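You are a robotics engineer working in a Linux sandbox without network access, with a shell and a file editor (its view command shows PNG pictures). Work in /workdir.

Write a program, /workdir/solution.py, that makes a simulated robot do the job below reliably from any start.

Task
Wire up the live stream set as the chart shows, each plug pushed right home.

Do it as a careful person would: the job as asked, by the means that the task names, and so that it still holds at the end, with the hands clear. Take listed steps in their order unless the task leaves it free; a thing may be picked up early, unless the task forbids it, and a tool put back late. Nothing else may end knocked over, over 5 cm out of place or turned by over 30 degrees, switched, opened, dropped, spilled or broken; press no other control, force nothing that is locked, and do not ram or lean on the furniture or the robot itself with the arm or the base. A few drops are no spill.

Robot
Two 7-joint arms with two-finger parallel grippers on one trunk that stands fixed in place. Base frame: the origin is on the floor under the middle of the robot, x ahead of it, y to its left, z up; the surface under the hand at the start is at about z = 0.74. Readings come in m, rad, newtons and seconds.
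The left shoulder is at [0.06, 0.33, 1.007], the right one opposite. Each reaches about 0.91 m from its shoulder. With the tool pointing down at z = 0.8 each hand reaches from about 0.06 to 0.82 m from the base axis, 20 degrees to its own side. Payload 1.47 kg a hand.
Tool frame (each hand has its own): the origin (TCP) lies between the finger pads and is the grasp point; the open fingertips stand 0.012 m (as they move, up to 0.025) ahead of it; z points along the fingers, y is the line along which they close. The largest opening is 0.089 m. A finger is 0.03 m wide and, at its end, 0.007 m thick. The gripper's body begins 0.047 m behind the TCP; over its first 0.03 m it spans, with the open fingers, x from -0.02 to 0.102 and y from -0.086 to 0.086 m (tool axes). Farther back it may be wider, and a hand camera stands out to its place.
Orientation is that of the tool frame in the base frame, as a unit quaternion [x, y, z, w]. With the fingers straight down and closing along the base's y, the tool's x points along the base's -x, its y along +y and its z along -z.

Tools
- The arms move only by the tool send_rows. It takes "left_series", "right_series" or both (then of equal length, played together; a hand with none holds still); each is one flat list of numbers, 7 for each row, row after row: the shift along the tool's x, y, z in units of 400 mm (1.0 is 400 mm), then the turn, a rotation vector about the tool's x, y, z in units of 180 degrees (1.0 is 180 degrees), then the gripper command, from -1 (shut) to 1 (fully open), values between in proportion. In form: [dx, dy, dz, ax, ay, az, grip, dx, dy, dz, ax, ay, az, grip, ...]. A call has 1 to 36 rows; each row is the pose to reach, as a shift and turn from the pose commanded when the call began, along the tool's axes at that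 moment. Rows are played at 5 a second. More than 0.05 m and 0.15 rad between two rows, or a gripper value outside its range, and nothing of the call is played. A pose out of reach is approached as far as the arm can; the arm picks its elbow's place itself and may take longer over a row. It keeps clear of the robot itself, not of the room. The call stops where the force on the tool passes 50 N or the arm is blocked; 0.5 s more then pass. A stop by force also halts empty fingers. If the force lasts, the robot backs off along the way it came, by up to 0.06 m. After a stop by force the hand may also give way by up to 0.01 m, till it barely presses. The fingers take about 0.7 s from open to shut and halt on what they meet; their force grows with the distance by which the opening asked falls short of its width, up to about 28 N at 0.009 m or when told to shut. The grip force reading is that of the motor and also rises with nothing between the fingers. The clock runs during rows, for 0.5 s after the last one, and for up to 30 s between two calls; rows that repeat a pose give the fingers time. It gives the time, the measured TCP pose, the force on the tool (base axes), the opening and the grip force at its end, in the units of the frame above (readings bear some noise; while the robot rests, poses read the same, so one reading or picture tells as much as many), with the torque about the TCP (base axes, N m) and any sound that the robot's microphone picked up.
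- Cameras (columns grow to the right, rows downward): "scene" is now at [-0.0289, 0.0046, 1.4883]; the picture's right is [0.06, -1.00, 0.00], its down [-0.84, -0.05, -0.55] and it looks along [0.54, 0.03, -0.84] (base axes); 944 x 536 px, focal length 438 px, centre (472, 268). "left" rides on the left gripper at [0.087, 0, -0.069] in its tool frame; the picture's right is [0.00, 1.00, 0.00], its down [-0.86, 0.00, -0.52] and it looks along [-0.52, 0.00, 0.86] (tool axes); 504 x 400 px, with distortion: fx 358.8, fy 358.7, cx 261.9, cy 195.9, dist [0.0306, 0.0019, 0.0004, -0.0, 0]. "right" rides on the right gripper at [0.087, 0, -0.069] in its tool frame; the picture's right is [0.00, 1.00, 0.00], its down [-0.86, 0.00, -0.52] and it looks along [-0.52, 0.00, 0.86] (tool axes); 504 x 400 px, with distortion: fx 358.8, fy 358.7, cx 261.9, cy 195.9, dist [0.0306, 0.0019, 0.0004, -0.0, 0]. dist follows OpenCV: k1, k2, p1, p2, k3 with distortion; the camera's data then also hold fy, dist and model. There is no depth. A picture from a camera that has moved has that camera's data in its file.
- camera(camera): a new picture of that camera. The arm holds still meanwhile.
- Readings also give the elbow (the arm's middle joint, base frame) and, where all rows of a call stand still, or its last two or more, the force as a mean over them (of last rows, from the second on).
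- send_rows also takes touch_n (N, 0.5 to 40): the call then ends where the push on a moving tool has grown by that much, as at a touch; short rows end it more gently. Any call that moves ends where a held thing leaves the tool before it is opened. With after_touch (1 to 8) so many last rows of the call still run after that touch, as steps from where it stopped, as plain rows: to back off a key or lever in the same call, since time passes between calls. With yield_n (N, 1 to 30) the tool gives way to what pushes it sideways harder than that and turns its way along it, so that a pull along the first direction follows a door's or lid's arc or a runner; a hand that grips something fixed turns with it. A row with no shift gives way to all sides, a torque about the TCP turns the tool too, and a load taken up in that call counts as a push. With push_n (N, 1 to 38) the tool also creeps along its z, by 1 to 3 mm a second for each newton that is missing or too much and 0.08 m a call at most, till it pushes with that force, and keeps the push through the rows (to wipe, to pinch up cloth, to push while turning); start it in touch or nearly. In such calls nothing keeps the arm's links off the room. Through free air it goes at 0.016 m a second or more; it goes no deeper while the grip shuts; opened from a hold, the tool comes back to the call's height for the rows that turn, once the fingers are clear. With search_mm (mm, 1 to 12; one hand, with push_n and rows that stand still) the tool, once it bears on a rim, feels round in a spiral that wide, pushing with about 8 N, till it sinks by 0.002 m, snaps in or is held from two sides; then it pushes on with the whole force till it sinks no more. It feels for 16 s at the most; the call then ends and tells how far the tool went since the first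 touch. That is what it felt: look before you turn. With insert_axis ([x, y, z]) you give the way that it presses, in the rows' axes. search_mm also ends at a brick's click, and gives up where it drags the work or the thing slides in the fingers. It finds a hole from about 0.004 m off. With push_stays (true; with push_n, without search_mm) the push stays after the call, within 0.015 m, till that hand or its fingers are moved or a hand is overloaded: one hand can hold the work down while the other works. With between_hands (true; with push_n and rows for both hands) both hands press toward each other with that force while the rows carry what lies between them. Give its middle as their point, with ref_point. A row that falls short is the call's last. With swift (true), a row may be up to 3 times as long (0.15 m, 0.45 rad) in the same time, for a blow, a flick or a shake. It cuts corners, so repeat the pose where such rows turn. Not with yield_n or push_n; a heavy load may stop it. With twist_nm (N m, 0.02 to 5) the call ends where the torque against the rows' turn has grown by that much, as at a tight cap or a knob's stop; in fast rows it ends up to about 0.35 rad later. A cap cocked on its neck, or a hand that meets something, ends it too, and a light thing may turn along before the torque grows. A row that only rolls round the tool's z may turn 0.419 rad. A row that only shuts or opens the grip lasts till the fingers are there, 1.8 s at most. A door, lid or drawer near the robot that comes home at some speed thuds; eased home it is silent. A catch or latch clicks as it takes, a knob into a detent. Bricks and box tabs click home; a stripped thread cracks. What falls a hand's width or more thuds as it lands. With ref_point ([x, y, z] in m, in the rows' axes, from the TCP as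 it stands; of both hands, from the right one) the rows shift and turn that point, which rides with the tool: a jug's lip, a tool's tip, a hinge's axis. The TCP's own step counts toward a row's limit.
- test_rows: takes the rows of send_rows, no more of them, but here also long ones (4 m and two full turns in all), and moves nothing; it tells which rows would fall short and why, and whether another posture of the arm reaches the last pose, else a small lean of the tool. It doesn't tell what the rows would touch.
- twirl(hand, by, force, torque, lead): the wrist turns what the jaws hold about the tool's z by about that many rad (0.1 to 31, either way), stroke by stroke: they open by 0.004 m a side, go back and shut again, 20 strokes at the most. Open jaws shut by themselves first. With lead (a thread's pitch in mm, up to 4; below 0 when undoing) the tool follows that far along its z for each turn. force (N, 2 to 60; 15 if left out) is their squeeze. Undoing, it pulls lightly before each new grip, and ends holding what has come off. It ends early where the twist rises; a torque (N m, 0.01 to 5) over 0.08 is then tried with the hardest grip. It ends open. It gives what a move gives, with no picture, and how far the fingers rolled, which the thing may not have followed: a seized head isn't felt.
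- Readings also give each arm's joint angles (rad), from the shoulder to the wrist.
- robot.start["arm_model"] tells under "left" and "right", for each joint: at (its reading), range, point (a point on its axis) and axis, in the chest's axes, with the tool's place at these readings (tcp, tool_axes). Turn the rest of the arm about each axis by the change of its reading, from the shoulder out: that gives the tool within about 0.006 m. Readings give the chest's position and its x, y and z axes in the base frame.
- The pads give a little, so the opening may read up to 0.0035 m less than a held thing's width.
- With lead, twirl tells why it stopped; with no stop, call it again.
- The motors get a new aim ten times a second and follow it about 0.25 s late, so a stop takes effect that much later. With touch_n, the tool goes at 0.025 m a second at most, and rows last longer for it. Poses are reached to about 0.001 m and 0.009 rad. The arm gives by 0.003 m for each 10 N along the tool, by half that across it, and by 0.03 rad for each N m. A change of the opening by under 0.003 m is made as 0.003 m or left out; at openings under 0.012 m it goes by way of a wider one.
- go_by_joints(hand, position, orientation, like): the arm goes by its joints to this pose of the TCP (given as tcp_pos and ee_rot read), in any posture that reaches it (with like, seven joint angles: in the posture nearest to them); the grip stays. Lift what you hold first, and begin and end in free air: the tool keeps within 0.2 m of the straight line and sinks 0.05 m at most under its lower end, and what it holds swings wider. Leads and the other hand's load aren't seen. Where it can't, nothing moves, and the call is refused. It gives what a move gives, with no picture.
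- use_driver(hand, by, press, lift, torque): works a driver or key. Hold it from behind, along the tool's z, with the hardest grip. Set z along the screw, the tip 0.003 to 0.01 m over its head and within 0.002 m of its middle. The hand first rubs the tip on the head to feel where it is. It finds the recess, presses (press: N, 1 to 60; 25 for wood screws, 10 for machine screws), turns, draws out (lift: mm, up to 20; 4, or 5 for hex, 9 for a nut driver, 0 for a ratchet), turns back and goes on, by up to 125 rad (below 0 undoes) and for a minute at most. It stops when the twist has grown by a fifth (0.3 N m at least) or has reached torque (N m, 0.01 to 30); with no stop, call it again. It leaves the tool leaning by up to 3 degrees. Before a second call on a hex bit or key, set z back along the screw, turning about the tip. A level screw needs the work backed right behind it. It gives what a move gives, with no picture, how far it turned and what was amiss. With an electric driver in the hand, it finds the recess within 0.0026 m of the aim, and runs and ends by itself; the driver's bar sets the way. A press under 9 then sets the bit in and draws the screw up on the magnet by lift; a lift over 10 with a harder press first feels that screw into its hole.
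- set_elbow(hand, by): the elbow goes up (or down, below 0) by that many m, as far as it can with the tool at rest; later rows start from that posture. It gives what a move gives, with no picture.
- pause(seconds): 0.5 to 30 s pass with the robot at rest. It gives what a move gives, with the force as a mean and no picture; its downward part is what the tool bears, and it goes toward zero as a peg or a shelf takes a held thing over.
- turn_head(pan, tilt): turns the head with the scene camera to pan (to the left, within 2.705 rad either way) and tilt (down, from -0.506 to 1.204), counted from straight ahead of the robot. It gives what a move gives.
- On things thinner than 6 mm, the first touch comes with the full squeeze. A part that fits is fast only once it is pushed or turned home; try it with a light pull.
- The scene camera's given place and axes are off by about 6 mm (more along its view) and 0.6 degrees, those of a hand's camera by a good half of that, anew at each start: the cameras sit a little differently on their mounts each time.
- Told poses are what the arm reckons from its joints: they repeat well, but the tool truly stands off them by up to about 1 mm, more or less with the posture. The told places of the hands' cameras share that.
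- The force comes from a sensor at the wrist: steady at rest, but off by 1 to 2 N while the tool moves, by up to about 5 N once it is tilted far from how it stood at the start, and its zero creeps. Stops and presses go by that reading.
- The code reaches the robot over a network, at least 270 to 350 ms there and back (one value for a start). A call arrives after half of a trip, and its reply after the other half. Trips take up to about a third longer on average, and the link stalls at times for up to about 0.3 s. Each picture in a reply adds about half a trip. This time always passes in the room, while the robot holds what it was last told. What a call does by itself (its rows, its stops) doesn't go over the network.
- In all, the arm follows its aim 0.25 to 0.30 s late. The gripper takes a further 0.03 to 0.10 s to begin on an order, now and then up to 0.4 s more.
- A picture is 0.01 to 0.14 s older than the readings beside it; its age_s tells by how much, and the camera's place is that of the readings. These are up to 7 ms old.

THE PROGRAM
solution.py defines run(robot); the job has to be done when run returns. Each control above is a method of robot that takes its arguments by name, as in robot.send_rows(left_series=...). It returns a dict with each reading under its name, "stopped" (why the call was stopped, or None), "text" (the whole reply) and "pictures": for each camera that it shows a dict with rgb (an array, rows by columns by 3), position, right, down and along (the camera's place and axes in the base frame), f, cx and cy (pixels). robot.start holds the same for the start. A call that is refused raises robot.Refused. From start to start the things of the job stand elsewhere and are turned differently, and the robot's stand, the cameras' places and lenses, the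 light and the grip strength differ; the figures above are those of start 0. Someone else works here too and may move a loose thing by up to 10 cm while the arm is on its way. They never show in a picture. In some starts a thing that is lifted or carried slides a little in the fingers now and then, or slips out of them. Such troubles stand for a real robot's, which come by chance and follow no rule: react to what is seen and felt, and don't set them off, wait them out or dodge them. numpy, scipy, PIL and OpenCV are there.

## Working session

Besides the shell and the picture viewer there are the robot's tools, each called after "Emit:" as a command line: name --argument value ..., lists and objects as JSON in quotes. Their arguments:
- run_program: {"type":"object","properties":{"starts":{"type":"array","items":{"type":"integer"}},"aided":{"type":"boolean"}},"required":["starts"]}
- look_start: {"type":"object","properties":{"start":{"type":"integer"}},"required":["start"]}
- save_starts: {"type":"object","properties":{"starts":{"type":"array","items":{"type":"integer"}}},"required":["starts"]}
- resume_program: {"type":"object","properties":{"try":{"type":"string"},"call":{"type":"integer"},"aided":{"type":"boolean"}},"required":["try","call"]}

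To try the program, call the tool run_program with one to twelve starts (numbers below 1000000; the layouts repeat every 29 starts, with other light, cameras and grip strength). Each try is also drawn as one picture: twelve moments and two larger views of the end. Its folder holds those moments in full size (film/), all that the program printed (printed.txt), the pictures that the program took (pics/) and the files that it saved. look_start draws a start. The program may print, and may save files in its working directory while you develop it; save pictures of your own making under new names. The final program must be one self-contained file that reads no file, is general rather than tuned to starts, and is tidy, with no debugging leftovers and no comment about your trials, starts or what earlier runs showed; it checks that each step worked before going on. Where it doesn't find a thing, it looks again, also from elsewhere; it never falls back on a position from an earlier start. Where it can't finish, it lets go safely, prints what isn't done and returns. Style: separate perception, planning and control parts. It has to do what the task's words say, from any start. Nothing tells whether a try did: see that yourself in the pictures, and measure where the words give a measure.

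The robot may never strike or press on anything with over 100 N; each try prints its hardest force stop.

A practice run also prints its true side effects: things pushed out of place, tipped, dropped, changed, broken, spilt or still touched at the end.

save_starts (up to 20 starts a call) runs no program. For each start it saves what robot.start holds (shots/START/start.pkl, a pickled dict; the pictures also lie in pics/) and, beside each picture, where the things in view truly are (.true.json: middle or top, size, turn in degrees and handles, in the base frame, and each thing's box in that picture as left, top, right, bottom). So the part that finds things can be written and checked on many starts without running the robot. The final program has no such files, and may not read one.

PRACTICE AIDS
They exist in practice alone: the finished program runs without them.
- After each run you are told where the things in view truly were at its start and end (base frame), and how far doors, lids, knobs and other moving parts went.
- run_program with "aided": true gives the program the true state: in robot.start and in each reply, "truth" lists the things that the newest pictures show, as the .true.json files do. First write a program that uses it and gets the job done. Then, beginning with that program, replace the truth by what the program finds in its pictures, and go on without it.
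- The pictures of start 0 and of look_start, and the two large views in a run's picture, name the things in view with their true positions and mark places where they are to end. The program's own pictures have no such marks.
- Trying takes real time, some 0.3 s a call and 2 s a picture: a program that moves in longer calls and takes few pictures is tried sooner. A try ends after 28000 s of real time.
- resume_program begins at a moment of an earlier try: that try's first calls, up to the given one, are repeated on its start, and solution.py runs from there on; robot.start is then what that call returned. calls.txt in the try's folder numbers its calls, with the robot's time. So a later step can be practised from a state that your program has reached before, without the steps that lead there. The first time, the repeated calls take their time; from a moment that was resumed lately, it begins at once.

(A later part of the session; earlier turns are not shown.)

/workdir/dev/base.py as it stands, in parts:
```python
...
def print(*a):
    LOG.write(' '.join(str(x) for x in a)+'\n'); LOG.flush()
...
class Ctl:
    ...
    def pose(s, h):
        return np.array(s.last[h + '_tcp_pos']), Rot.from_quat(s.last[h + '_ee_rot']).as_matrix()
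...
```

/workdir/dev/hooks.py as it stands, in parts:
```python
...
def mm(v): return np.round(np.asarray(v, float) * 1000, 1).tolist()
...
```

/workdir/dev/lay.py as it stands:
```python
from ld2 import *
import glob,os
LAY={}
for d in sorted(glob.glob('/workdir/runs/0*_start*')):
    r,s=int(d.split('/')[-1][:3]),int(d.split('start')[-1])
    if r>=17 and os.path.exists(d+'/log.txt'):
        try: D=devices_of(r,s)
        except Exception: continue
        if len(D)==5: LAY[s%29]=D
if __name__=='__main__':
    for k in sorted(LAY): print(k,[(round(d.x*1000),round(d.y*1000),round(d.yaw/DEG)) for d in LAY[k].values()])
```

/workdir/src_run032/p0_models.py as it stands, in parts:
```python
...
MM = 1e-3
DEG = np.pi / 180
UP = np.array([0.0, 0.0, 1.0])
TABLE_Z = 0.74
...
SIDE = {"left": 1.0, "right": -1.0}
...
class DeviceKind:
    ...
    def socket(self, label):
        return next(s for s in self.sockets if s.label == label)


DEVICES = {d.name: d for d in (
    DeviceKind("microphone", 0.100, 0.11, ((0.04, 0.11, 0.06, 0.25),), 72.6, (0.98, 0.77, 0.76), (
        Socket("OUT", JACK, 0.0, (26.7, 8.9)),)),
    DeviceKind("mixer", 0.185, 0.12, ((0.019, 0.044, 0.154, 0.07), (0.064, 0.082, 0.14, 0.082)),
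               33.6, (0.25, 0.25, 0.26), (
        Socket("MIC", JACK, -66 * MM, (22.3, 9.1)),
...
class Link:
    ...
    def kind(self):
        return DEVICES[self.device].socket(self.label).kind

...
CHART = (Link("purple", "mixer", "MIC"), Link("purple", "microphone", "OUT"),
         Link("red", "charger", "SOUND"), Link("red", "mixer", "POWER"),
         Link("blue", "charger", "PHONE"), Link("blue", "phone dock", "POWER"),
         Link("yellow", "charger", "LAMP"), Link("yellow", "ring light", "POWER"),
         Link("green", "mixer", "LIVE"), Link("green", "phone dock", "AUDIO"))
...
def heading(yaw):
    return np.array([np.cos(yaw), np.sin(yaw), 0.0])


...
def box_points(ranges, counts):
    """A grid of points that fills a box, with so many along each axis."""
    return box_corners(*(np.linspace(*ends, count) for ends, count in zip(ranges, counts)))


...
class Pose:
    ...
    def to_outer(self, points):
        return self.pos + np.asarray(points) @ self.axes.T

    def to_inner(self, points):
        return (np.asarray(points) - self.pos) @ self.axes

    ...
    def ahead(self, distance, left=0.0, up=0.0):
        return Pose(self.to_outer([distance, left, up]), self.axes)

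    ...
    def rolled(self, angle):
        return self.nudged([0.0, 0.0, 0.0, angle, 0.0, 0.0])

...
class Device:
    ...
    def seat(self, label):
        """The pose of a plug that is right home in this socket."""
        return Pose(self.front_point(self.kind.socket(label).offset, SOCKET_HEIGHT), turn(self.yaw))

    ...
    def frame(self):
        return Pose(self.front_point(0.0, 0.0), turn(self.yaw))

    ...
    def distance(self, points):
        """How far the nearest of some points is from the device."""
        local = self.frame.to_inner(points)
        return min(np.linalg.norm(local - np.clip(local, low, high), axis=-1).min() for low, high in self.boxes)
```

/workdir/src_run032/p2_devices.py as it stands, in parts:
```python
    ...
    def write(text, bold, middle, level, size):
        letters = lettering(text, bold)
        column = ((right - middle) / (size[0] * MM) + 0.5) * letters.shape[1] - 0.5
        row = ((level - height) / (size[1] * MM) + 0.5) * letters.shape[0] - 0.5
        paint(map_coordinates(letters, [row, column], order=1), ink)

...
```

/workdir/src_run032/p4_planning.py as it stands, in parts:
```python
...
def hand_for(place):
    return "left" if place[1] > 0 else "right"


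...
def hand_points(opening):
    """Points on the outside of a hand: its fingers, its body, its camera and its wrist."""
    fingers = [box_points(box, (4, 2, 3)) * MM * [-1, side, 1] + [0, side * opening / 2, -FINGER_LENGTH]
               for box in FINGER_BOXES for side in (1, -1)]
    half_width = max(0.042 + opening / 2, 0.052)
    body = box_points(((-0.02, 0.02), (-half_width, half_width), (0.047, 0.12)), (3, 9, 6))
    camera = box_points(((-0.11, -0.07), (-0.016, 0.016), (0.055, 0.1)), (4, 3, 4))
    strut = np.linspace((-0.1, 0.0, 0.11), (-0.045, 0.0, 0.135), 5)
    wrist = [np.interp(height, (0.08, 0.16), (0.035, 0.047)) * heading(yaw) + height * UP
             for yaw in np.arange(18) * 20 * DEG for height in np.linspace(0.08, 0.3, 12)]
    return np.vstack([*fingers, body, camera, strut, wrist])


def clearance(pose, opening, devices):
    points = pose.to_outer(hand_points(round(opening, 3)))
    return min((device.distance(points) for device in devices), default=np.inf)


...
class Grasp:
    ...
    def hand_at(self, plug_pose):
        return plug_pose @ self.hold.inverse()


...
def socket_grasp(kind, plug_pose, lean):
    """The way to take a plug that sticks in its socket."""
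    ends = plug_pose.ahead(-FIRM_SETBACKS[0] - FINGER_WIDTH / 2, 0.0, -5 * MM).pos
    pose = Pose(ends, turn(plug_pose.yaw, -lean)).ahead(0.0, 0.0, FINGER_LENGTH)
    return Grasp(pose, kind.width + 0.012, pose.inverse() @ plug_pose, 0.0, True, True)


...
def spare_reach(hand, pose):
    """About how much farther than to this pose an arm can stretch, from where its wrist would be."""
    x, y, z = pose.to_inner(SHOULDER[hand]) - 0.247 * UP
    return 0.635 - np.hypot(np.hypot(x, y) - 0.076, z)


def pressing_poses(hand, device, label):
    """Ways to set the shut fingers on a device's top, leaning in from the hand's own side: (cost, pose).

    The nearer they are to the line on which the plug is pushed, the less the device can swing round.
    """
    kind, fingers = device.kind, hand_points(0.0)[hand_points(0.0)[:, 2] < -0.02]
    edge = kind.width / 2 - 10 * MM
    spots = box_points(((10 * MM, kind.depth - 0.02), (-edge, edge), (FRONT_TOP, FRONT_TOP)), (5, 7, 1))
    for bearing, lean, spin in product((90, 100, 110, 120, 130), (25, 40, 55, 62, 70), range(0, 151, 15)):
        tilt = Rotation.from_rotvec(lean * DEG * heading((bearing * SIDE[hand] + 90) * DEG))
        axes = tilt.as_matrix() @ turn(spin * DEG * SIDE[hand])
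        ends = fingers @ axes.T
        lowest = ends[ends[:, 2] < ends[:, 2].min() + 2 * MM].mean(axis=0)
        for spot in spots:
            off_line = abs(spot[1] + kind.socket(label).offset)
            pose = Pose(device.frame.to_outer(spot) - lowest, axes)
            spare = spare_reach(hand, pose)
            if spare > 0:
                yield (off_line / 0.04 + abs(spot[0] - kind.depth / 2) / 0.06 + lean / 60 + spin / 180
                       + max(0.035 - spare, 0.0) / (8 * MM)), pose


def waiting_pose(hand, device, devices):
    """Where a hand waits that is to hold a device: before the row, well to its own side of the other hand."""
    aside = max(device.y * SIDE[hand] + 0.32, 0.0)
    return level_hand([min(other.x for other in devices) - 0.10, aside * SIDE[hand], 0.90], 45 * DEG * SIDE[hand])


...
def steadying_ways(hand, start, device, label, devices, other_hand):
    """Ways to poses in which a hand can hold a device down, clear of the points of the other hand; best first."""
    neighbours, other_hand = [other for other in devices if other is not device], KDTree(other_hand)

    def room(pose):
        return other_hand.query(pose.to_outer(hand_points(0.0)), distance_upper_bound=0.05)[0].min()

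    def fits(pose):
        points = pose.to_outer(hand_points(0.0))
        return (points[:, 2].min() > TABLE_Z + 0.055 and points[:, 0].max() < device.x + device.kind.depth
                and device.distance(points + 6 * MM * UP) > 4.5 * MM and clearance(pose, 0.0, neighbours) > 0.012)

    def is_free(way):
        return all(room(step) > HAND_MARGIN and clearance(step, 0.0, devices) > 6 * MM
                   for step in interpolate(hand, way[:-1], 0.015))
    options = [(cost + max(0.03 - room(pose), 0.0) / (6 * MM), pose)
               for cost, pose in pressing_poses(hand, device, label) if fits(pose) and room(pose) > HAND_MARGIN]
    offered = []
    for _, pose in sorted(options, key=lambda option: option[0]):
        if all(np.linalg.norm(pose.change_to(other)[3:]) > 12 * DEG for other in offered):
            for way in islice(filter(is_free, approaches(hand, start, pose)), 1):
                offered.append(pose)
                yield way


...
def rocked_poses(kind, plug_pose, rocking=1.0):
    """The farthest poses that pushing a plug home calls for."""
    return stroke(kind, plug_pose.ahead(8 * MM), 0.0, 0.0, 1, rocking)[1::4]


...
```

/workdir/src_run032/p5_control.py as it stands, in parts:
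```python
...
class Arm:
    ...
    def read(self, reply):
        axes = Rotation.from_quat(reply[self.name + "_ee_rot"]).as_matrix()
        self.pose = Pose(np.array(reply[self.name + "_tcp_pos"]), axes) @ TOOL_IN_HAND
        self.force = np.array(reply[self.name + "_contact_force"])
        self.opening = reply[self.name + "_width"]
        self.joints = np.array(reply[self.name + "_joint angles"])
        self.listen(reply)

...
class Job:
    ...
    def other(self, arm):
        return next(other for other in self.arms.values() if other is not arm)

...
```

```bash
cd /workdir; python3 - <<'E'
p='src/p4_planning.py'; s=open(p).read()
old=s[s.index('    half_width = max(0.042'):s.index('def clearance(')]
new='''    half_width = max(0.042 + opening / 2, 0.053)
    knuckles = box_points(((-0.009, 0.009), (-half_width, half_width), (0.038, 0.05)), (2, 9, 2))
    body = box_points(((-0.02, 0.02), (-0.05, 0.05), (0.057, 0.079)), (3, 9, 3))
    camera = box_points(((-0.11, -0.07), (-0.016, 0.016), (0.055, 0.1)), (4, 3, 4))
    strut = np.linspace((-0.1, 0.0, 0.11), (-0.045, 0.0, 0.135), 5)
    wrist = [np.interp(height, (0.14, 0.16), (0.054, 0.047)) * heading(yaw) + height * UP
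             for yaw in np.arange(18) * 20 * DEG for height in np.linspace(0.079, 0.3, 12)]
    return np.vstack([*fingers, knuckles, body, camera, strut, wrist])


'''
s=s.replace(old,new)
s=s.replace("(25, 40, 55, 62, 70)","(25, 40, 50, 58, 65)")
old=s[s.index('    neighbours, other_hand = '):s.index('    def is_free(way)')]
new='''    other_hand, hand_shape = KDTree(other_hand), hand_points(0.0)

    def room(pose):
        return other_hand.query(pose.to_outer(hand_shape), distance_upper_bound=0.05)[0].min()

    def fits(pose):
        points = pose.to_outer(hand_shape)
        return (points[:, 2].min() > TABLE_Z + 0.055 and points[:, 0].max() < device.x + device.kind.depth
                and device.distance(points + 6 * MM * UP) > 4.5 * MM
                and all(other.distance(points[hand_shape[:, 2] > 0]) > 8 * MM for other in devices))

'''
s=s.replace(old,new)
open(p,'w').write(s)
E
cat > dev/t42.py <<'E'
from lay import *
from itertools import islice
def first_hand(link,D):
    outward = 0.0 if link.kind.is_round else -2 * DEVICES[link.device].socket(link.label).offset
    return hand_for(D[link.device].seat(link.label).ahead(0.0, outward).pos)
for i in map(int,sys.argv[1:]):
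    link=CHART[i]; print(link)
    for s,D in sorted(LAY.items()):
        d=D[link.device]; seat=d.seat(link.label); ph=first_hand(link,D); hh='left' if ph=='right' else 'right'
        g=socket_grasp(link.kind,seat,0); t=time.time()
        home=seat.rolled(0.45*SIDE[hh]*link.kind.is_round)
        taken=np.vstack([g.hand_at(p).to_outer(hand_points(link.kind.width)) for p in (home.ahead(-0.003),*rocked_poses(link.kind,home,0.5))])
        st=waiting_pose(hh,d,list(D.values()))
        P=[w[-1] for w in islice(steadying_ways(hh,st,d,link.label,list(D.values()),taken),6)]; out=[]
        for p in P[:2]:
            hp=p.to_outer(hand_points(0.0)); f=hp[hand_points(0.0)[:,2]<0]
            out.append((np.round(mm(d.frame.to_inner(f[f[:,2].argmin()])[:2])).astype(int).tolist(),'lean',round(np.degrees(np.arccos(p.axes[2,2]))),'camz',round(float(-p.axes[2,0]),1),'room',round(1000*KDTree(taken).query(hp)[0].min()),'sp',round(1000*spare_reach(hh,p))))
        print('  ',s,hh[0],round(d.x*1000),round(d.y*1000),len(P),*[' '.join(map(str,o))+' |' for o in out],flush=True)
E
cd dev; (python3 t42.py 8 3 > /tmp/o1.txt &  python3 t42.py 9 5 > /tmp/o2.txt; wait); cat /tmp/o1.txt /tmp/o2.txt
```

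```text
green lead to mixer LIVE
   0 r 619 131 6 [55, -82] lean 50 camz 0.2 room 23 sp 84 | [55, -82] lean 50 camz 0.8 room 25 sp 70 |
   1 r 713 179 4 [32, -82] lean 50 camz -0.2 room 12 sp 33 | [32, -82] lean 50 camz -0.4 room 5 sp 33 |
   2 r 720 136 6 [55, -82] lean 50 camz -0.2 room 25 sp 55 | [96, -80] lean 65 camz 0.9 room 29 sp 56 |
   3 r 587 128 6 [55, -82] lean 58 camz 0.6 room 31 sp 118 | [55, -82] lean 58 camz 0.7 room 34 sp 114 |
   4 r 618 93 6 [55, -82] lean 65 camz 0.7 room 31 sp 166 | [55, -82] lean 65 camz 0.9 room 31 sp 162 |
   5 r 708 180 5 [32, -82] lean 50 camz -0.2 room 11 sp 35 | [32, -82] lean 50 camz -0.4 room 5 sp 35 |
   6 r 645 240 6 [55, -82] lean 65 camz 0.8 room 37 sp 54 | [50, -82] lean 65 camz 0.9 room 33 sp 54 |
   7 r 679 242 6 [55, -82] lean 65 camz 0.4 room 25 sp 51 | [55, -82] lean 65 camz 0.9 room 26 sp 42 |
   8 r 658 129 6 [55, -82] lean 50 camz -0.3 room 23 sp 73 | [55, -82] lean 50 camz 0.2 room 22 sp 42 |
   9 r 618 192 6 [55, -82] lean 58 camz 0.6 room 31 sp 70 | [55, -82] lean 58 camz 0.7 room 34 sp 65 |
   10 r 654 137 6 [55, -82] lean 65 camz 0.7 room 35 sp 87 | [55, -82] lean 58 camz 0.5 room 27 sp 87 |
   11 r 613 280 6 [55, -82] lean 65 camz 0.8 room 26 sp 39 | [50, -81] lean 65 camz 0.9 room 19 sp 39 |
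   12 r 712 278 0
   13 r 711 192 6 [32, -82] lean 50 camz -0.2 room 14 sp 39 | [55, -82] lean 65 camz 0.9 room 20 sp 24 |
   14 r 695 134 6 [55, -82] lean 65 camz 0.7 room 33 sp 41 | [55, -82] lean 65 camz 0.8 room 34 sp 37 |
   15 r 702 134 6 [55, -82] lean 65 camz 0.7 room 30 sp 74 | [55, -82] lean 65 camz 0.9 room 30 sp 70 |
   16 r 692 294 5 [32, -82] lean 65 camz 0.8 room 9 sp 23 | [32, -82] lean 65 camz 0.6 room 6 sp 15 |
   17 r 592 132 6 [55, -82] lean 50 camz 0.2 room 23 sp 108 | [55, -82] lean 50 camz 0.8 room 25 sp 95 |
   18 r 639 180 6 [96, -81] lean 65 camz 0.9 room 30 sp 82 | [55, -82] lean 65 camz 0.9 room 25 sp 102 |
   19 r 692 141 6 [55, -82] lean 58 camz 0.6 room 32 sp 56 | [55, -82] lean 58 camz 0.8 room 31 sp 52 |
   20 r 640 137 6 [55, -82] lean 58 camz 0.6 room 29 sp 54 | [55, -82] lean 65 camz 0.8 room 32 sp 84 |
   21 r 643 237 6 [55, -82] lean 65 camz 0.7 room 32 sp 52 | [55, -82] lean 65 camz 0.8 room 34 sp 48 |
   22 r 721 131 6 [55, -82] lean 50 camz -0.4 room 15 sp 37 | [32, -82] lean 50 camz -0.2 room 14 sp 57 |
   23 r 642 277 6 [55, -82] lean 65 camz 0.4 room 25 sp 59 | [55, -82] lean 58 camz 0.5 room 24 sp 32 |
   24 r 640 227 6 [55, -82] lean 65 camz 0.5 room 28 sp 64 | [55, -82] lean 58 camz 0.3 room 23 sp 62 |
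   25 r 651 185 6 [55, -82] lean 65 camz 0.7 room 29 sp 101 | [55, -82] lean 65 camz 0.9 room 30 sp 98 |
   26 r 723 186 6 [32, -82] lean 50 camz -0.3 room 7 sp 39 | [32, -82] lean 65 camz 0.8 room 9 sp 51 |
   27 r 630 240 6 [78, -82] lean 65 camz 0.9 room 31 sp 68 | [55, -82] lean 65 camz 0.4 room 25 sp 95 |
   28 r 684 141 6 [55, -82] lean 65 camz 0.7 room 35 sp 60 | [55, -82] lean 65 camz 0.8 room 38 sp 56 |
red lead to mixer POWER
   0 r 619 131 6 [55, -82] lean 50 camz 0.2 room 26 sp 84 | [48, -80] lean 65 camz 0.9 room 30 sp 139 |
   1 r 713 179 6 [32, -82] lean 50 camz -0.2 room 16 sp 33 | [55, -82] lean 65 camz 0.9 room 13 sp 36 |
   2 r 720 136 6 [55, -82] lean 50 camz -0.2 room 32 sp 55 | [55, -82] lean 65 camz 0.9 room 35 sp 80 |
   3 r 587 128 6 [55, -82] lean 50 camz -0.2 room 29 sp 170 | [55, -82] lean 58 camz 0.2 room 30 sp 126 |
   4 r 618 93 6 [55, -82] lean 50 camz -0.2 room 31 sp 161 | [55, -82] lean 50 camz 0.2 room 28 sp 108 |
   5 r 708 180 6 [32, -82] lean 50 camz -0.2 room 15 sp 35 | [55, -82] lean 65 camz 0.9 room 12 sp 38 |
   6 r 645 240 6 [55, -82] lean 50 camz -0.2 room 31 sp 67 | [100, -82] lean 50 camz -0.5 room 32 sp 42 |
   7 r 679 242 6 [55, -82] lean 50 camz -0.2 room 28 sp 34 | [48, -81] lean 65 camz 0.9 room 32 sp 44 |
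   8 r 658 129 6 [55, -82] lean 50 camz -0.3 room 27 sp 73 | [55, -82] lean 50 camz 0.2 room 26 sp 42 |
   9 r 618 192 6 [55, -82] lean 50 camz -0.2 room 31 sp 115 | [55, -82] lean 50 camz 0.2 room 28 sp 71 |
   10 r 654 137 6 [55, -82] lean 50 camz -0.2 room 31 sp 107 | [55, -82] lean 50 camz 0.2 room 28 sp 57 |
   11 r 613 280 6 [62, -85] lean 65 camz 0.9 room 36 sp 38 | [55, -82] lean 50 camz -0.3 room 25 sp 33 |
   12 r 712 278 3 [6, -79] lean 58 camz -0.1 room 8 sp 28 | [10, -82] lean 50 camz -0.2 room 10 sp 5 |
   13 r 711 192 6 [48, -80] lean 65 camz 0.9 room 28 sp 26 | [55, -82] lean 65 camz 0.9 room 21 sp 43 |
   14 r 695 134 6 [50, -82] lean 65 camz 0.9 room 31 sp 37 | [62, -84] lean 65 camz 0.9 room 38 sp 36 |
   15 r 702 134 6 [55, -82] lean 50 camz -0.2 room 31 sp 68 | [100, -82] lean 50 camz -0.5 room 37 sp 45 |
   16 r 692 294 6 [6, -79] lean 58 camz -0.1 room 10 sp 41 | [10, -82] lean 50 camz -0.2 room 11 sp 20 |
   17 r 592 132 6 [55, -82] lean 50 camz 0.2 room 26 sp 108 | [48, -80] lean 65 camz 0.9 room 30 sp 162 |
   18 r 639 180 6 [48, -80] lean 65 camz 0.9 room 31 sp 104 | [55, -82] lean 50 camz -0.2 room 25 sp 96 |
   19 r 692 141 6 [55, -82] lean 50 camz -0.2 room 32 sp 81 | [100, -82] lean 40 camz -0.4 room 33 sp 37 |
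   20 r 640 137 6 [55, -82] lean 50 camz -0.3 room 27 sp 87 | [55, -82] lean 58 camz 0.8 room 30 sp 48 |
   21 r 643 237 6 [62, -84] lean 58 camz 0.8 room 36 sp 42 | [50, -82] lean 65 camz 0.9 room 31 sp 49 |
   22 r 721 131 6 [55, -82] lean 50 camz -0.2 room 20 sp 36 | [55, -82] lean 65 camz 0.9 room 23 sp 62 |
   23 r 642 277 6 [48, -80] lean 65 camz 0.9 room 30 sp 53 | [55, -82] lean 50 camz -0.2 room 24 sp 42 |
   24 r 640 227 6 [55, -82] lean 65 camz 0.5 room 29 sp 64 | [55, -82] lean 65 camz 0.3 room 28 sp 67 |
   25 r 651 185 6 [55, -82] lean 50 camz -0.2 room 31 sp 92 | [55, -82] lean 50 camz 0.2 room 28 sp 46 |
   26 r 723 186 6 [55, -82] lean 65 camz 0.9 room 17 sp 29 | [32, -82] lean 50 camz -0.2 room 16 sp 25 |
   27 r 630 240 6 [55, -82] lean 50 camz -0.2 room 30 sp 78 | [48, -81] lean 65 camz 0.9 room 32 sp 89 |
   28 r 684 141 6 [55, -82] lean 50 camz -0.2 room 31 sp 80 | [100, -82] lean 40 camz -0.4 room 31 sp 35 |
green lead to phone dock AUDIO
   0 l 584 -226 6 [37, 46] lean 65 camz 0.9 room 23 sp 71 | [48, 51] lean 40 camz 0.1 room 17 sp 66 |
   1 l 679 -178 6 [32, 45] lean 65 camz 0.8 room 21 sp 44 | [28, 44] lean 65 camz 0.9 room 20 sp 45 |
   2 l 652 -223 6 [32, 45] lean 58 camz -0.2 room 24 sp 71 | [32, 45] lean 65 camz 0.8 room 22 sp 49 |
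   3 l 661 -239 6 [32, 45] lean 65 camz 0.8 room 22 sp 37 | [40, 46] lean 65 camz 0.9 room 23 sp 36 |
   4 l 572 -283 6 [37, 46] lean 65 camz 0.9 room 25 sp 54 | [22, 41] lean 58 camz -0.1 room 20 sp 87 |
   5 l 690 -190 6 [32, 45] lean 65 camz 0.8 room 21 sp 30 | [32, 45] lean 65 camz 0.7 room 17 sp 34 |
   6 l 648 -134 6 [37, 45] lean 65 camz 0.9 room 26 sp 59 | [32, 45] lean 58 camz 0.8 room 23 sp 58 |
   7 l 708 -131 6 [32, 45] lean 50 camz -0.2 room 17 sp 49 | [32, 45] lean 65 camz 0.8 room 18 sp 28 |
   8 l 649 -237 6 [32, 45] lean 58 camz -0.2 room 25 sp 67 | [32, 45] lean 65 camz 0.8 room 22 sp 46 |
   9 l 693 -163 6 [32, 45] lean 50 camz -0.2 room 18 sp 54 | [32, 45] lean 65 camz 0.8 room 21 sp 37 |
   10 l 663 -236 6 [32, 45] lean 65 camz 0.8 room 22 sp 35 | [28, 45] lean 65 camz 0.9 room 21 sp 35 |
   11 l 677 -75 6 [37, 45] lean 65 camz 0.9 room 26 sp 46 | [32, 45] lean 58 camz 0.8 room 23 sp 47 |
   12 l 688 -89 6 [48, 49] lean 40 camz 0.1 room 18 sp 43 | [32, 45] lean 65 camz 0.8 room 21 sp 66 |
   13 l 700 -174 6 [32, 45] lean 50 camz -0.2 room 18 sp 43 | [32, 45] lean 65 camz 0.9 room 16 sp 49 |
   14 l 727 -230 6 [32, 45] lean 65 camz 0.8 room 9 sp 19 | [32, 45] lean 65 camz 0.8 room 9 sp 14 |
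   15 l 666 -215 6 [32, 45] lean 50 camz -0.2 room 15 sp 42 | [32, 45] lean 65 camz 0.8 room 17 sp 30 |
   16 l 724 -79 6 [40, 46] lean 65 camz 0.9 room 24 sp 38 | [32, 45] lean 65 camz 0.8 room 22 sp 39 |
   17 l 590 -240 6 [37, 46] lean 65 camz 0.9 room 26 sp 66 | [32, 45] lean 65 camz 0.9 room 24 sp 67 |
   18 l 625 -175 6 [37, 45] lean 65 camz 0.9 room 26 sp 69 | [32, 45] lean 58 camz 0.8 room 23 sp 67 |
   19 l 734 -237 6 [32, 45] lean 65 camz 0.8 room 10 sp 12 | [32, 45] lean 65 camz 0.8 room 11 sp 7 |
   20 l 732 -226 6 [32, 45] lean 65 camz 0.8 room 8 sp 16 | [32, 45] lean 65 camz 0.8 room 9 sp 11 |
   21 l 711 -122 6 [32, 45] lean 65 camz 0.8 room 22 sp 39 | [40, 46] lean 65 camz 0.9 room 23 sp 37 |
   22 l 657 -232 6 [32, 45] lean 50 camz -0.2 room 18 sp 48 | [32, 45] lean 65 camz 0.8 room 20 sp 38 |
   23 l 644 -75 6 [37, 46] lean 65 camz 0.9 room 26 sp 75 | [22, 42] lean 58 camz -0.1 room 21 sp 133 |
   24 l 647 -140 6 [37, 45] lean 65 camz 0.9 room 26 sp 63 | [22, 43] lean 58 camz -0.1 room 22 sp 114 |
   25 l 639 -184 6 [37, 45] lean 65 camz 0.9 room 26 sp 50 | [32, 45] lean 58 camz 0.8 room 23 sp 48 |
   26 l 713 -174 6 [32, 45] lean 65 camz 0.9 room 19 sp 42 | [32, 45] lean 65 camz 0.7 room 15 sp 46 |
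   27 l 621 -116 6 [37, 45] lean 65 camz 0.9 room 26 sp 88 | [32, 45] lean 65 camz 0.9 room 24 sp 90 |
   28 l 752 -222 2 [32, 45] lean 65 camz 0.8 room 10 sp 6 | [28, 42] lean 65 camz 0.9 room 5 sp 6 |
blue lead to phone dock POWER
   0 l 584 -226 6 [32, 45] lean 50 camz -0.2 room 25 sp 106 | [37, 46] lean 65 camz 0.9 room 26 sp 71 |
   1 l 679 -178 6 [40, 47] lean 65 camz 0.9 room 25 sp 44 | [32, 45] lean 65 camz 0.7 room 26 sp 42 |
   2 l 652 -223 6 [32, 45] lean 58 camz -0.2 room 33 sp 71 | [32, 45] lean 65 camz -0.4 room 31 sp 83 |
   3 l 661 -239 6 [40, 46] lean 65 camz 0.9 room 26 sp 36 | [32, 45] lean 65 camz 0.7 room 27 sp 35 |
   4 l 572 -283 6 [22, 41] lean 58 camz -0.1 room 28 sp 87 | [32, 45] lean 65 camz -0.4 room 28 sp 98 |
   5 l 690 -190 6 [46, 53] lean 50 camz -0.0 room 22 sp 54 | [36, 48] lean 65 camz 0.9 room 25 sp 68 |
   6 l 648 -134 6 [28, 42] lean 50 camz -0.1 room 25 sp 127 | [37, 45] lean 65 camz 0.9 room 26 sp 59 |
   7 l 708 -131 6 [32, 45] lean 50 camz -0.2 room 24 sp 49 | [37, 48] lean 58 camz 0.8 room 24 sp 48 |
   8 l 649 -237 6 [32, 45] lean 58 camz -0.2 room 34 sp 67 | [32, 45] lean 65 camz -0.4 room 31 sp 78 |
   9 l 693 -163 6 [32, 45] lean 50 camz -0.2 room 26 sp 54 | [40, 47] lean 65 camz 0.9 room 25 sp 36 |
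   10 l 663 -236 6 [28, 42] lean 58 camz -0.1 room 29 sp 67 | [32, 45] lean 58 camz -0.4 room 23 sp 65 |
   11 l 677 -75 6 [37, 45] lean 65 camz 0.9 room 26 sp 46 | [32, 45] lean 65 camz 0.7 room 27 sp 81 |
   12 l 688 -89 6 [40, 47] lean 65 camz 0.9 room 25 sp 65 | [32, 45] lean 65 camz 0.7 room 26 sp 63 |
   13 l 700 -174 6 [32, 45] lean 50 camz -0.2 room 26 sp 43 | [36, 48] lean 65 camz 0.9 room 25 sp 66 |
   14 l 727 -230 6 [6, 42] lean 50 camz -0.1 room 16 sp 23 | [36, 48] lean 65 camz 0.9 room 25 sp 13 |
   15 l 666 -215 6 [32, 45] lean 50 camz -0.2 room 23 sp 42 | [36, 48] lean 65 camz 0.9 room 24 sp 51 |
   16 l 724 -79 6 [32, 45] lean 65 camz 0.7 room 27 sp 36 | [40, 46] lean 65 camz 0.9 room 25 sp 38 |
   17 l 590 -240 6 [37, 46] lean 65 camz 0.9 room 27 sp 66 | [33, 60] lean 58 camz -0.0 room 22 sp 116 |
   18 l 625 -175 6 [28, 43] lean 50 camz -0.1 room 25 sp 127 | [34, 60] lean 58 camz -0.0 room 24 sp 132 |
   19 l 734 -237 6 [38, 50] lean 65 camz 0.9 room 21 sp 12 | [32, 45] lean 65 camz 0.9 room 23 sp 7 |
   20 l 732 -226 6 [32, 45] lean 65 camz 0.9 room 23 sp 11 | [36, 48] lean 65 camz 0.9 room 24 sp 10 |
   21 l 711 -122 6 [32, 45] lean 65 camz 0.7 room 27 sp 36 | [40, 46] lean 65 camz 0.9 room 26 sp 37 |
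   22 l 657 -232 6 [32, 45] lean 50 camz -0.2 room 26 sp 48 | [40, 47] lean 65 camz 0.9 room 25 sp 37 |
   23 l 644 -75 6 [32, 45] lean 65 camz -0.4 room 30 sp 167 | [22, 42] lean 58 camz -0.1 room 29 sp 133 |
   24 l 647 -140 6 [28, 43] lean 58 camz -0.1 room 30 sp 139 | [32, 45] lean 65 camz -0.4 room 33 sp 141 |
   25 l 639 -184 6 [37, 45] lean 65 camz 0.9 room 26 sp 50 | [32, 45] lean 65 camz 0.7 room 26 sp 79 |
   26 l 713 -174 6 [32, 45] lean 65 camz 0.9 room 24 sp 42 | [37, 47] lean 65 camz 0.9 room 25 sp 44 |
   27 l 621 -116 6 [28, 42] lean 58 camz -0.1 room 29 sp 167 | [32, 45] lean 58 camz -0.4 room 23 sp 165 |
   28 l 752 -222 6 [38, 50] lean 65 camz 0.9 room 21 sp 6 | [10, 45] lean 65 camz 0.8 room 7 sp 24 |
```

```bash
cd /workdir; python3 dev/ins2.py ' D' 26 27 28 29 30 31 32 | sed 's/\[[^]]*\] |/|/' | cut -c1-420
```

```text
 122 purple mixer MIC         [0.0, 0.0] | 10.5(9,0,3) 5.7(10,-0,2) D 1.4(6,1,3) -0.3(11,-1,6)*
 122 purple microphone OUT    [0.0, 0.0] | 10.9(8,0,3) D 8.9(10,0,7) 6.8(11,0,7) 5.5(10,0,7) 3.5(10,-0,8) 1.0(14,-1,9)*
 122 green mixer LIVE         [0.0, 0.0] | 5.1(6,1,2) 3.0(11,-0,3) D -0.8(12,1,7)*
 125 red charger SOUND        [0.0, 0.0] | 3.5(6,0,1) D 1.1(11,-0,7) -2.0(14,1,11)*
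 125 red mixer POWER          [0.0, 0.0] | 3.3(12,2,4) 2.7(9,-1,1) 1.8(9,-0,0) D -0.8(18,2,11)*
 125 purple mixer MIC         [0.0, 0.0] | 2.1(4,1,4) D -0.0(13,-0,9)*
 125 purple microphone OUT    [0.0, 0.0] | 11.3(6,-1,2) D 9.6(9,1,6) 7.9(11,0,8) 5.5(10,-0,7) H 3.8(10,2,5) 1.9(12,-1,-0)*
 125 blue phone dock POWER    [0.0, 0.0] | 2.0(10,-0,5) 1.1(11,-0,3) -0.1(9,-0,1) D -2.2(17,-1,10)*
 127 purple mixer MIC         [0.0, 0.0] | 2.0(6,-0,2) D -0.4(13,1,7)*
 127 purple microphone OUT    [0.0, 0.0] | 11.4(8,0,3) D 10.3(12,1,6) 11.0(12,0,6) 10.5(10,0,4) 10.7(11,0,8) 11.4(11,-0,7) 11.5(11,1,7) REGRIP 10.0(11,0,3) D 10.4(10,-0,6) 7.3(11,-0,7) 5.1(13,-0,8) 2.2(11,-0,7) -0.1(10,0,6) -1.3(9,-1,7) -2.9(10,0,8) REGRIP 9.4(11,0,4) D 9.5(10,-0,5) 11.3(9,0,6) 7.4(11,0,8) 3.6(13,0,7) -1.7(12,-0,7) -4.0(11,-0,8) REGRIP 5.7(11,-1,3) 3.8(9,-0,2) 1.5(6,-1,-1) None(8,-1,-0) D None(8,-1,2
 127 blue phone dock POWER    [0.0, 0.0] | 0.4(11,-2,6) 1.8(8,0,2) -0.1(8,-0,1) D -0.6(8,0,3) -2.1(14,-1,9)*
 127 red charger SOUND        [0.0, 1.5] | 3.9(6,-1,-1) 2.1(12,3,4) 0.0(6,-1,-2) D -1.7(14,2,9)*
 128 purple mixer MIC         [0.0, 0.0] | 2.7(7,1,2) D -0.7(12,2,8)*
 128 purple microphone OUT    [0.0, 0.0] | 3.5(7,1,2) D -0.6(13,-0,8)*
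 128 red charger SOUND        [0.0, 0.0] | 2.4(9,0,3) 1.2(10,1,2) D -0.8(11,0,7)*
 128 blue phone dock POWER    [0.0, 0.0] | 2.2(11,0,5) 0.9(8,0,2) 0.3(9,-0,2) D -1.3(16,-2,10)*
 131 purple microphone OUT    [0.0, 0.0] | 4.5(8,0,3) D -1.0(10,1,8)*
 131 blue charger PHONE       [0.0, 1.5] | 2.5(6,-0,-1) D -1.4(11,-1,7)*
 131 blue phone dock POWER    [0.0, 0.0] | 2.9(9,-1,3) 1.4(10,-1,2) 1.6(8,-0,1) D -1.3(14,-1,9)*
 133 purple mixer MIC         [0.0, 0.0] | 10.5(8,-0,3) 6.7(11,1,3) D 4.0(7,-0,2) 1.2(12,2,8) -1.4(12,-0,8)*
 133 purple microphone OUT    [0.0, 0.0] | 10.5(9,1,4) D 8.2(7,-0,5) 5.6(10,1,7) 4.0(12,-0,7) 1.6(9,1,7) H 1.2(11,-1,-2)*
 133 blue phone dock POWER    [0.0, 0.0] | 2.8(9,1,6) 1.7(11,0,3) 0.8(6,1,-2) D -0.8(12,0,8)*
 127 purple microphone OUT    [0.0, 0.0] | 11.5(8,1,3;0.9) D 11.1(10,1,6;2.0) 11.1(12,0,6;4.0) U 12.2(13,1,14;4.5) 12.3(12,-1,12;5.4) REGRIP 9.2(13,0,6;6.4) D 7.8(8,0,3;8.2) 6.5(10,1,7;10.3) U 6.2(11,1,12;10.6) 4.7(10,0,10;12.0) REGRIP -0.8(11,-0,2;12.3)*
 127 purple microphone OUT    [0.0, 0.0] | 11.5(6,-1,2;1.1) D 10.6(11,0,5;1.0) 10.6(12,1,8;3.0) 11.0(12,-0,7;4.2) U 11.5(20,2,19;4.1) 11.8(17,-1,15;4.3) 11.7(22,1,18;4.4) 11.7(26,0,18;4.1) REGRIP 6.0(12,0,4;4.2) 1.7(11,0,2;4.1) -0.2(10,-0,0;4.2)*
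 127 purple microphone OUT    [0.0, 0.0] | 11.5(6,0,-0;0.1) 8.8(12,-0,1;3.1) D 6.1(5,0,2;3.3) 0.3(12,0,8;3.4)*
 127 green phone dock AUDIO   [0.0, 0.0] | 1.5(6,2,-1;0.9) D -1.5(8,-0,3;3.4) -2.2(10,-1,6;3.3)*
  32 green mixer LIVE         [0.0, 0.0] | 3.1(8,-1,1;0.6) 1.7(9,-1,1;2.1) D -1.8(9,1,4;3.2)*
  32 green phone dock AUDIO   [0.0, 0.0] | 2.4(10,0,3;0.4) 1.5(6,2,-2;2.1) D -2.1(12,0,6;2.5)*
  57 green mixer LIVE         [0.0, 0.0] | 2.6(11,0,3;0.4) 0.7(6,-2,-1;1.8) D -1.5(14,1,6;2.2)*
  57 green phone dock AUDIO   [0.0, 0.0] | 5.5(4,1,-0;0.4) 1.7(8,2,-0;3.7) D 0.1(5,1,2;6.8) U 0.6(18,-1,16;6.9) 1.0(17,0,15;6.9) 0.5(15,0,14;9.5) 0.3(14,0,12;13.4) REGRIP 0.0(5,-0,0;15.5)*
  63 purple microphone OUT    [0.0, 0.0] | 10.0(8,0,2;1.3) 5.9(9,-0,1;1.9) 2.6(9,-1,-2;3.2) D -0.5(13,0,6;3.3)*
  63 green mixer LIVE         [0.0, 0.0] | 2.4(8,-1,1;0.9) 0.3(7,-2,0;2.0) D -2.1(11,0,6;2.8)*
  63 green phone dock AUDIO   [0.0, 0.0] | 3.7(10,-0,2;0.6) 2.1(7,2,-1;2.0) D 0.7(9,1,2;3.8) -0.6(6,1,3;6.7) U 0.3(17,-2,16;6.3) -0.0(19,-1,16;6.0) -0.2(20,0,15;6.0) 0.5(13,1,12;10.1) REGRIP -1.0(3,2,-2;12.0)*
 135 purple mixer MIC          | 10.1(8,0,2;0.6) 7.5(10,1,0;2.7) D 4.2(7,1,2;2.9) -0.9(12,1,8;3.2)*
 135 purple microphone OUT     | 7.5(9,-0,2;1.7) D 3.8(5,-1,2;1.6) 0.3(13,-1,7;1.7)*
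 135 blue phone dock POWER     | 2.8(9,-0,2;0.1) 1.8(9,1,2;1.3) 1.2(8,-0,-0;2.3) D -0.9(14,-0,8;2.8)*
 135 green phone dock AUDIO    | 1.9(9,1,2;3.3) D -2.0(11,1,5;3.6)*
 135 red mixer POWER           | 5.3(8,-0,1;4.9) 4.3(10,-0,2;5.2) 3.5(9,0,1;6.2) D 0.4(14,-0,8;6.8)*
 136 purple mixer MIC          | 10.5(11,0,2;-1.3) 7.1(11,2,1;1.7) D 4.0(6,-0,1;2.1) -0.8(14,2,9;3.2)*
 136 purple microphone OUT     | 11.9(7,0,1;0.9) 9.5(9,-1,0;2.1) D 5.6(7,-0,2;2.2) 1.1(14,1,8;2.2)*
 136 red charger SOUND        [0.0, 2.1] | 2.7(4,-0,-1;1.5) D -1.0(15,-2,9;1.9)*
 136 green phone dock AUDIO    | 3.5(10,-1,2;0.4) 1.8(10,1,1;1.5) D -1.4(13,-1,6;1.9)*
 138 purple microphone OUT     | 11.0(9,1,2;1.5) D 9.3(14,1,6;1.2) 7.0(8,-1,3;1.2) 5.0(10,1,6;2.2) 2.8(10,1,6;3.2) 0.5(13,-0,8;3.8)*
 138 red charger SOUND         | 2.8(5,-0,0;0.6) 1.2(6,1,1;3.8) D 0.0(3,-1,4;8.5) H -3.2(12,1,3;9.4)*
 138 blue charger PHONE        | 2.4(7,-2,2;10.1) 0.5(7,0,0;12.0) D -1.5(11,-3,9;14.4)*
 138 green phone dock AUDIO    | 2.8(10,-1,3;1.0) 0.3(8,0,1;2.0) D -1.1(13,0,7;2.2)*
 138 yellow charger LAMP       | 3.5(2,0,-1;18.1) D 0.7(4,-1,3;20.7) -1.5(9,-1,6;23.0)*
 138 green mixer LIVE          | 4.0(9,2,3;2.5) 2.7(8,1,1;3.6) D 1.5(9,-0,4;5.5) -0.2(10,-0,6;5.6) -2.0(11,1,9;5.6)* REGRIP 0.1(9,1,3;6.2) -0.1(4,-0,0;7.0) -0.3(8,0,2;9.5) D -0.1(12,1,6;11.3) -0.0(12,0,8;13.3) H H 0.0(8,0,2;15.0) -0.0(9,0,3;20.2) REGRIP 0.0(9,0,4;21.8) D -0.1(12,2,7;22.9) 0.1(12,1,8;24.3) -0.1(14,1,10;27.0) H 0.2(10,3,4;29.9) 0.3(8,-1,1;33.7)
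 139 purple microphone OUT     | 11.7(5,2,-1;0.9) 6.6(9,0,-0;1.1) 2.0(8,0,-1;1.7) D 0.4(12,0,4;1.8)*
 139 yellow charger LAMP      [0.0, 2.1] | 2.2(2,-0,-4;3.7) D -1.5(2,-1,1;8.5) REGRIP -1.4(2,-1,-2;13.7)*
 139 green mixer LIVE          | 3.6(11,0,3;2.5) 2.6(10,-0,1;3.7) D -2.5(10,1,5;3.7)*
 142 blue phone dock POWER     | 3.3(7,-0,2;0.1) 2.5(12,-2,4;2.2) D -0.9(12,0,7;2.9)*
 142 yellow charger LAMP       | 5.7(9,-0,2;4.4) D 1.9(12,-1,7;4.3)*
 142 green mixer LIVE          | 2.1(8,-1,-1;2.9) D -0.2(4,-3,1;4.3) -2.4(14,2,8;5.7)*
 142 green phone dock AUDIO    | 2.3(11,0,2;3.6) 1.0(8,2,-1;4.9) D -1.6(9,-0,4;6.8)*
 142 red charger SOUND        [0.0, 2.1] | 1.8(8,1,1;5.4) 0.0(9,1,1;6.4) D -2.0(14,2,7;6.7)*
 142 red mixer POWER           | 3.0(8,1,1;6.1) 2.4(8,-0,2;9.0) D 1.7(9,-1,4;12.4) H
 142 red mixer POWER           | 4.0(8,1,2;12.5) 3.0(10,-0,2;14.1) D 2.0(11,-0,6;16.5) -0.4(14,1,11;16.6)*
 142 purple mixer MIC          | 10.4(8,-0,2;17.4) 8.6(6,0,0;22.0) D 7.2(9,2,5;24.4) 5.3(10,1,6;25.4) REGRIP 2.8(9,1,3;27.3) D -0.0(7,1,5;28.4) -1.6(14,1,9;28.5)*
 142 purple microphone OUT     | 9.3(9,-1,2;1.0) 5.9(9,-1,1;1.9) D 1.0(9,1,5;2.3)*
 143 purple mixer MIC          | 9.4(8,1,1;0.1) 6.1(10,2,-0;3.6) D 2.7(7,0,1;4.5) -2.1(12,0,8;4.0)*
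 143 purple microphone OUT     | 10.9(8,1,0;0.6) 7.7(9,-0,-1;2.2) D 3.6(7,0,1;1.9) 0.4(14,1,8;1.8)*
 143 blue charger PHONE       [0.0, 2.1] | 3.8(6,0,-1;1.0) 2.3(9,0,1;2.1) D -1.2(15,2,8;2.5)*
 143 red charger SOUND        [1.6, 0.4] | 4.5(6,-1,2;5.8) D 2.0(12,0,7;5.9) -1.4(12,0,10;5.9)*
 138 purple microphone OUT     | 11.8(5,-0,-0;1.4) 9.5(13,0,1;4.0) D 5.5(6,-0,1;4.5) 0.3(15,2,8;4.0)*
 138 red charger SOUND         | 2.6(6,1,2;1.3) 1.0(6,-0,0;3.7) D -0.4(2,-0,3;9.2) U -2.4(3,1,5;15.5) -2.9(4,0,5;15.4) REGRIP 1.9(6,1,4;18.6) D 1.0(7,0,8;21.3) -0.2(5,1,7;23.4) H H -3.0(10,1,6;23.5)*
 138 blue charger PHONE       [0.0, 2.1] | 2.5(6,-2,0;24.9) 1.5(6,0,-2;28.2) D 0.0(10,-2,5;31.3) H -0.7(12,-2,4;31.3) -2.2(14,-1,2;31.3)*
 138 green mixer LIVE          | 6.8(7,0,0;6.5) D 5.7(8,-1,1;8.6) 5.1(9,-1,3;9.8) REGRIP 1.7(6,-1,2;13.3) D 0.2(6,-2,4;15.5) -2.1(9,1,8;18.0)*
 138 yellow charger LAMP       | 2.5(4,-1,-0;34.5) D -1.4(7,-3,5;37.4)*
 139 yellow charger LAMP       | 2.6(5,1,-2;1.2) D -2.2(11,-1,5;1.9)*
 139 green mixer LIVE          | 3.0(11,-0,2;1.2) 2.1(9,-2,-1;3.3) D -2.1(9,1,4;3.6)*
 139 green phone dock AUDIO    | 5.9(2,0,-5;3.7) D 3.7(6,1,0;4.5) 2.5(8,0,4;7.9) REGRIP -1.6(5,1,-1;9.0)*
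 142 blue phone dock POWER     | 2.9(12,-1,5;0.4) 2.1(8,-0,2;0.9) 1.2(7,1,1;1.5) D -0.1(11,-1,6;3.0) -1.4(10,1,8;3.0)*
 142 yellow charger LAMP       | 3.1(11,-2,3;1.6) D -0.6(9,-1,5;1.7)*
 142 green phone dock AUDIO    | 2.3(12,-0,3;3.5) 0.8(7,2,-1;4.1) D -2.7(12,-0,5;4.1)*
 142 red charger SOUND        [0.0, 2.1] | 2.8(6,0,-1;2.5) 0.8(10,1,1;4.1) D -1.8(14,2,7;4.8)*
 142 purple mixer MIC          | 10.2(8,-0,1;4.2) 7.3(10,1,1;6.1) D 3.7(6,0,2;7.2) -0.1(10,2,6;9.3) REGRIP -1.0(9,0,1;10.4)*
 142 purple microphone OUT     | 10.2(9,1,2;1.1) D 5.6(6,-1,2;1.3) 0.9(12,0,8;1.2)*
 143 purple mixer MIC          | 9.0(10,2,1;-0.1) 7.3(8,3,-3;3.8) D 2.8(6,0,1;4.8) -1.1(11,1,6;4.9) -2.2(12,-0,8;5.0)*
 143 purple microphone OUT     | 10.6(8,0,1;0.5) 8.2(9,0,-0;2.7) D 4.5(8,1,2;2.4) -0.3(12,1,6;2.3)*
 143 red charger SOUND         | 3.0(7,0,2;3.0) 1.7(13,1,3;3.0) 1.5(8,0,-0;4.0) -0.1(6,-1,-1;4.9) D -2.3(14,1,8;5.4)*
 143 green phone dock AUDIO    | 0.1(4,2,-2;1.1) D -2.7(15,-0,9;1.0)*
 138 purple microphone OUT     | 11.3(8,1,1;1.3) 9.4(13,1,2;2.7) D 5.7(7,-0,2;2.9) 0.4(13,2,7;2.7)*
 138 red charger SOUND         | 1.6(8,1,3;1.5) D -1.2(6,-0,4;3.0) -2.0(10,1,8;4.5)*
 138 blue charger PHONE        | 3.3(5,-0,2;5.6) 1.5(8,-1,3;7.2) D -0.1(8,-0,5;9.4) -1.5(13,-3,10;10.0)*
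 138 yellow charger LAMP       | 2.5(4,-1,-1;13.1) D -1.7(9,-4,7;15.1)*
 138 green mixer LIVE          | 4.2(7,0,1;3.2) 2.7(8,-0,1;5.2) D 2.3(8,-1,3;6.8) 0.0(9,-1,5;7.9) REGRIP -0.4(8,1,2;9.1)*
 139 purple microphone OUT     | 10.5(10,1,2;1.1) 6.1(8,0,-2;1.8) D 0.2(8,-1,5;1.7)*
 139 blue charger PHONE       [0.0, 2.1] | 4.4(4,-1,-4;2.0) D -1.1(13,3,8;2.1)*
 139 yellow charger LAMP       | 0.1(7,-0,0;4.0) D -2.1(13,1,7;4.8)*
 139 green mixer LIVE          | 3.4(12,0,4;1.8) 2.2(9,-2,-1;4.1) D -0.7(7,0,1;4.3) -3.0(12,2,7;4.4)*
 139 green phone dock AUDIO    | 1.8(5,2,-1;2.1) D -0.9(11,1,6;2.3)*
 148 blue phone dock POWER     | 1.9(9,-0,2;0.5) 1.0(7,-0,1;1.1) 0.6(7,-0,1;2.9) D -3.0(16,-1,12;3.1)*
 148 purple mixer MIC          | 6.3(8,2,1;0.7) 2.5(8,0,1;1.5) D -1.3(10,1,5;1.4)*
 148 purple microphone OUT     | 9.9(10,0,4;0.9) 7.3(10,-1,2;1.7) D 3.6(8,0,3;1.9) 0.1(12,-1,7;1.8)*
 148 green phone dock AUDIO    | 3.0(12,-1,4;3.4) 1.9(9,2,-0;4.3) D -1.1(11,0,6;5.6)*
 149 blue phone dock POWER     | 2.8(8,0,2;0.0) 1.8(10,0,3;0.5) 0.7(8,-0,0;1.6) D -0.8(13,-0,9;1.6)*
 149 green mixer LIVE          | 2.5(10,0,2;5.2) D -0.2(12,0,7;5.2)*
 150 purple mixer MIC          | 9.6(8,1,1;1.1) 5.5(10,1,0;2.4) D 1.3(6,-1,1;2.6) -1.4(16,2,9;2.9)*
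 150 purple microphone OUT     | 10.3(8,-0,1;1.5) 6.0(9,0,-0;1.9) D 0.8(9,0,6;2.0)*
 150 red mixer POWER           | 3.6(7,1,-1;3.2) 3.0(12,1,1;4.3) 2.5(8,-1,-1;5.2) D 0.1(14,1,7;5.7)*
 150 green mixer LIVE          | 2.8(11,2,2;6.7) 2.3(5,-2,-2;9.0) D 1.4(6,0,2;14.3) REGRIP 2.8(5,-2,-0;19.6) HAUL 3.3(-5,0,-0;19.0) 3.6(-6,1,-0;17.6) 4.5(-5,3,0;15.9) D 3.8(5,-2,2;19.2) H 3.7(6,-1,-2;21.0) 2.1(6,-2,-2;26.2) REGRIP 4.0(5,-4,0;30.7) HAUL 4.2(-4,-2,-1;30.4) 4.5(-5,-1,-1;28.3) 5.4(-5,-0,-1;26.8) 6.1(-6,0,-1;24.7) D 5.1(4,-1,3;28.8) REGRIP 3.9(6,-3,0;32.7) HAUL 4.3(-4,-2,-1;32.2) 4.4(-5,-2,-1;30.4) 5.0(-5
 150 green phone dock AUDIO    | 2.5(8,0,2;1.6) D -1.6(11,-0,6;1.6)*
 153 purple mixer MIC          | 11.0(7,0,2;0.9) 8.5(8,2,-0;2.8) D 6.6(8,1,3;5.0) 4.5(8,0,4;6.8) REGRIP 2.4(8,2,2;9.1) D 0.2(8,1,3;10.6) -1.8(12,1,9;11.2)*
 153 red charger SOUND        [0.0, 2.1] | 1.5(6,-1,-1;0.9) -0.9(6,-0,-0;2.2) D -3.0(10,-0,7;2.8)*
 153 green mixer LIVE          | 0.9(8,-1,1;14.3) D -1.7(10,-1,5;15.1)*
 153 green phone dock AUDIO    | 3.3(8,1,0;0.8) 1.3(9,2,0;2.2) D -0.2(9,2,2;3.3) -3.2(11,1,6;3.1)*
```

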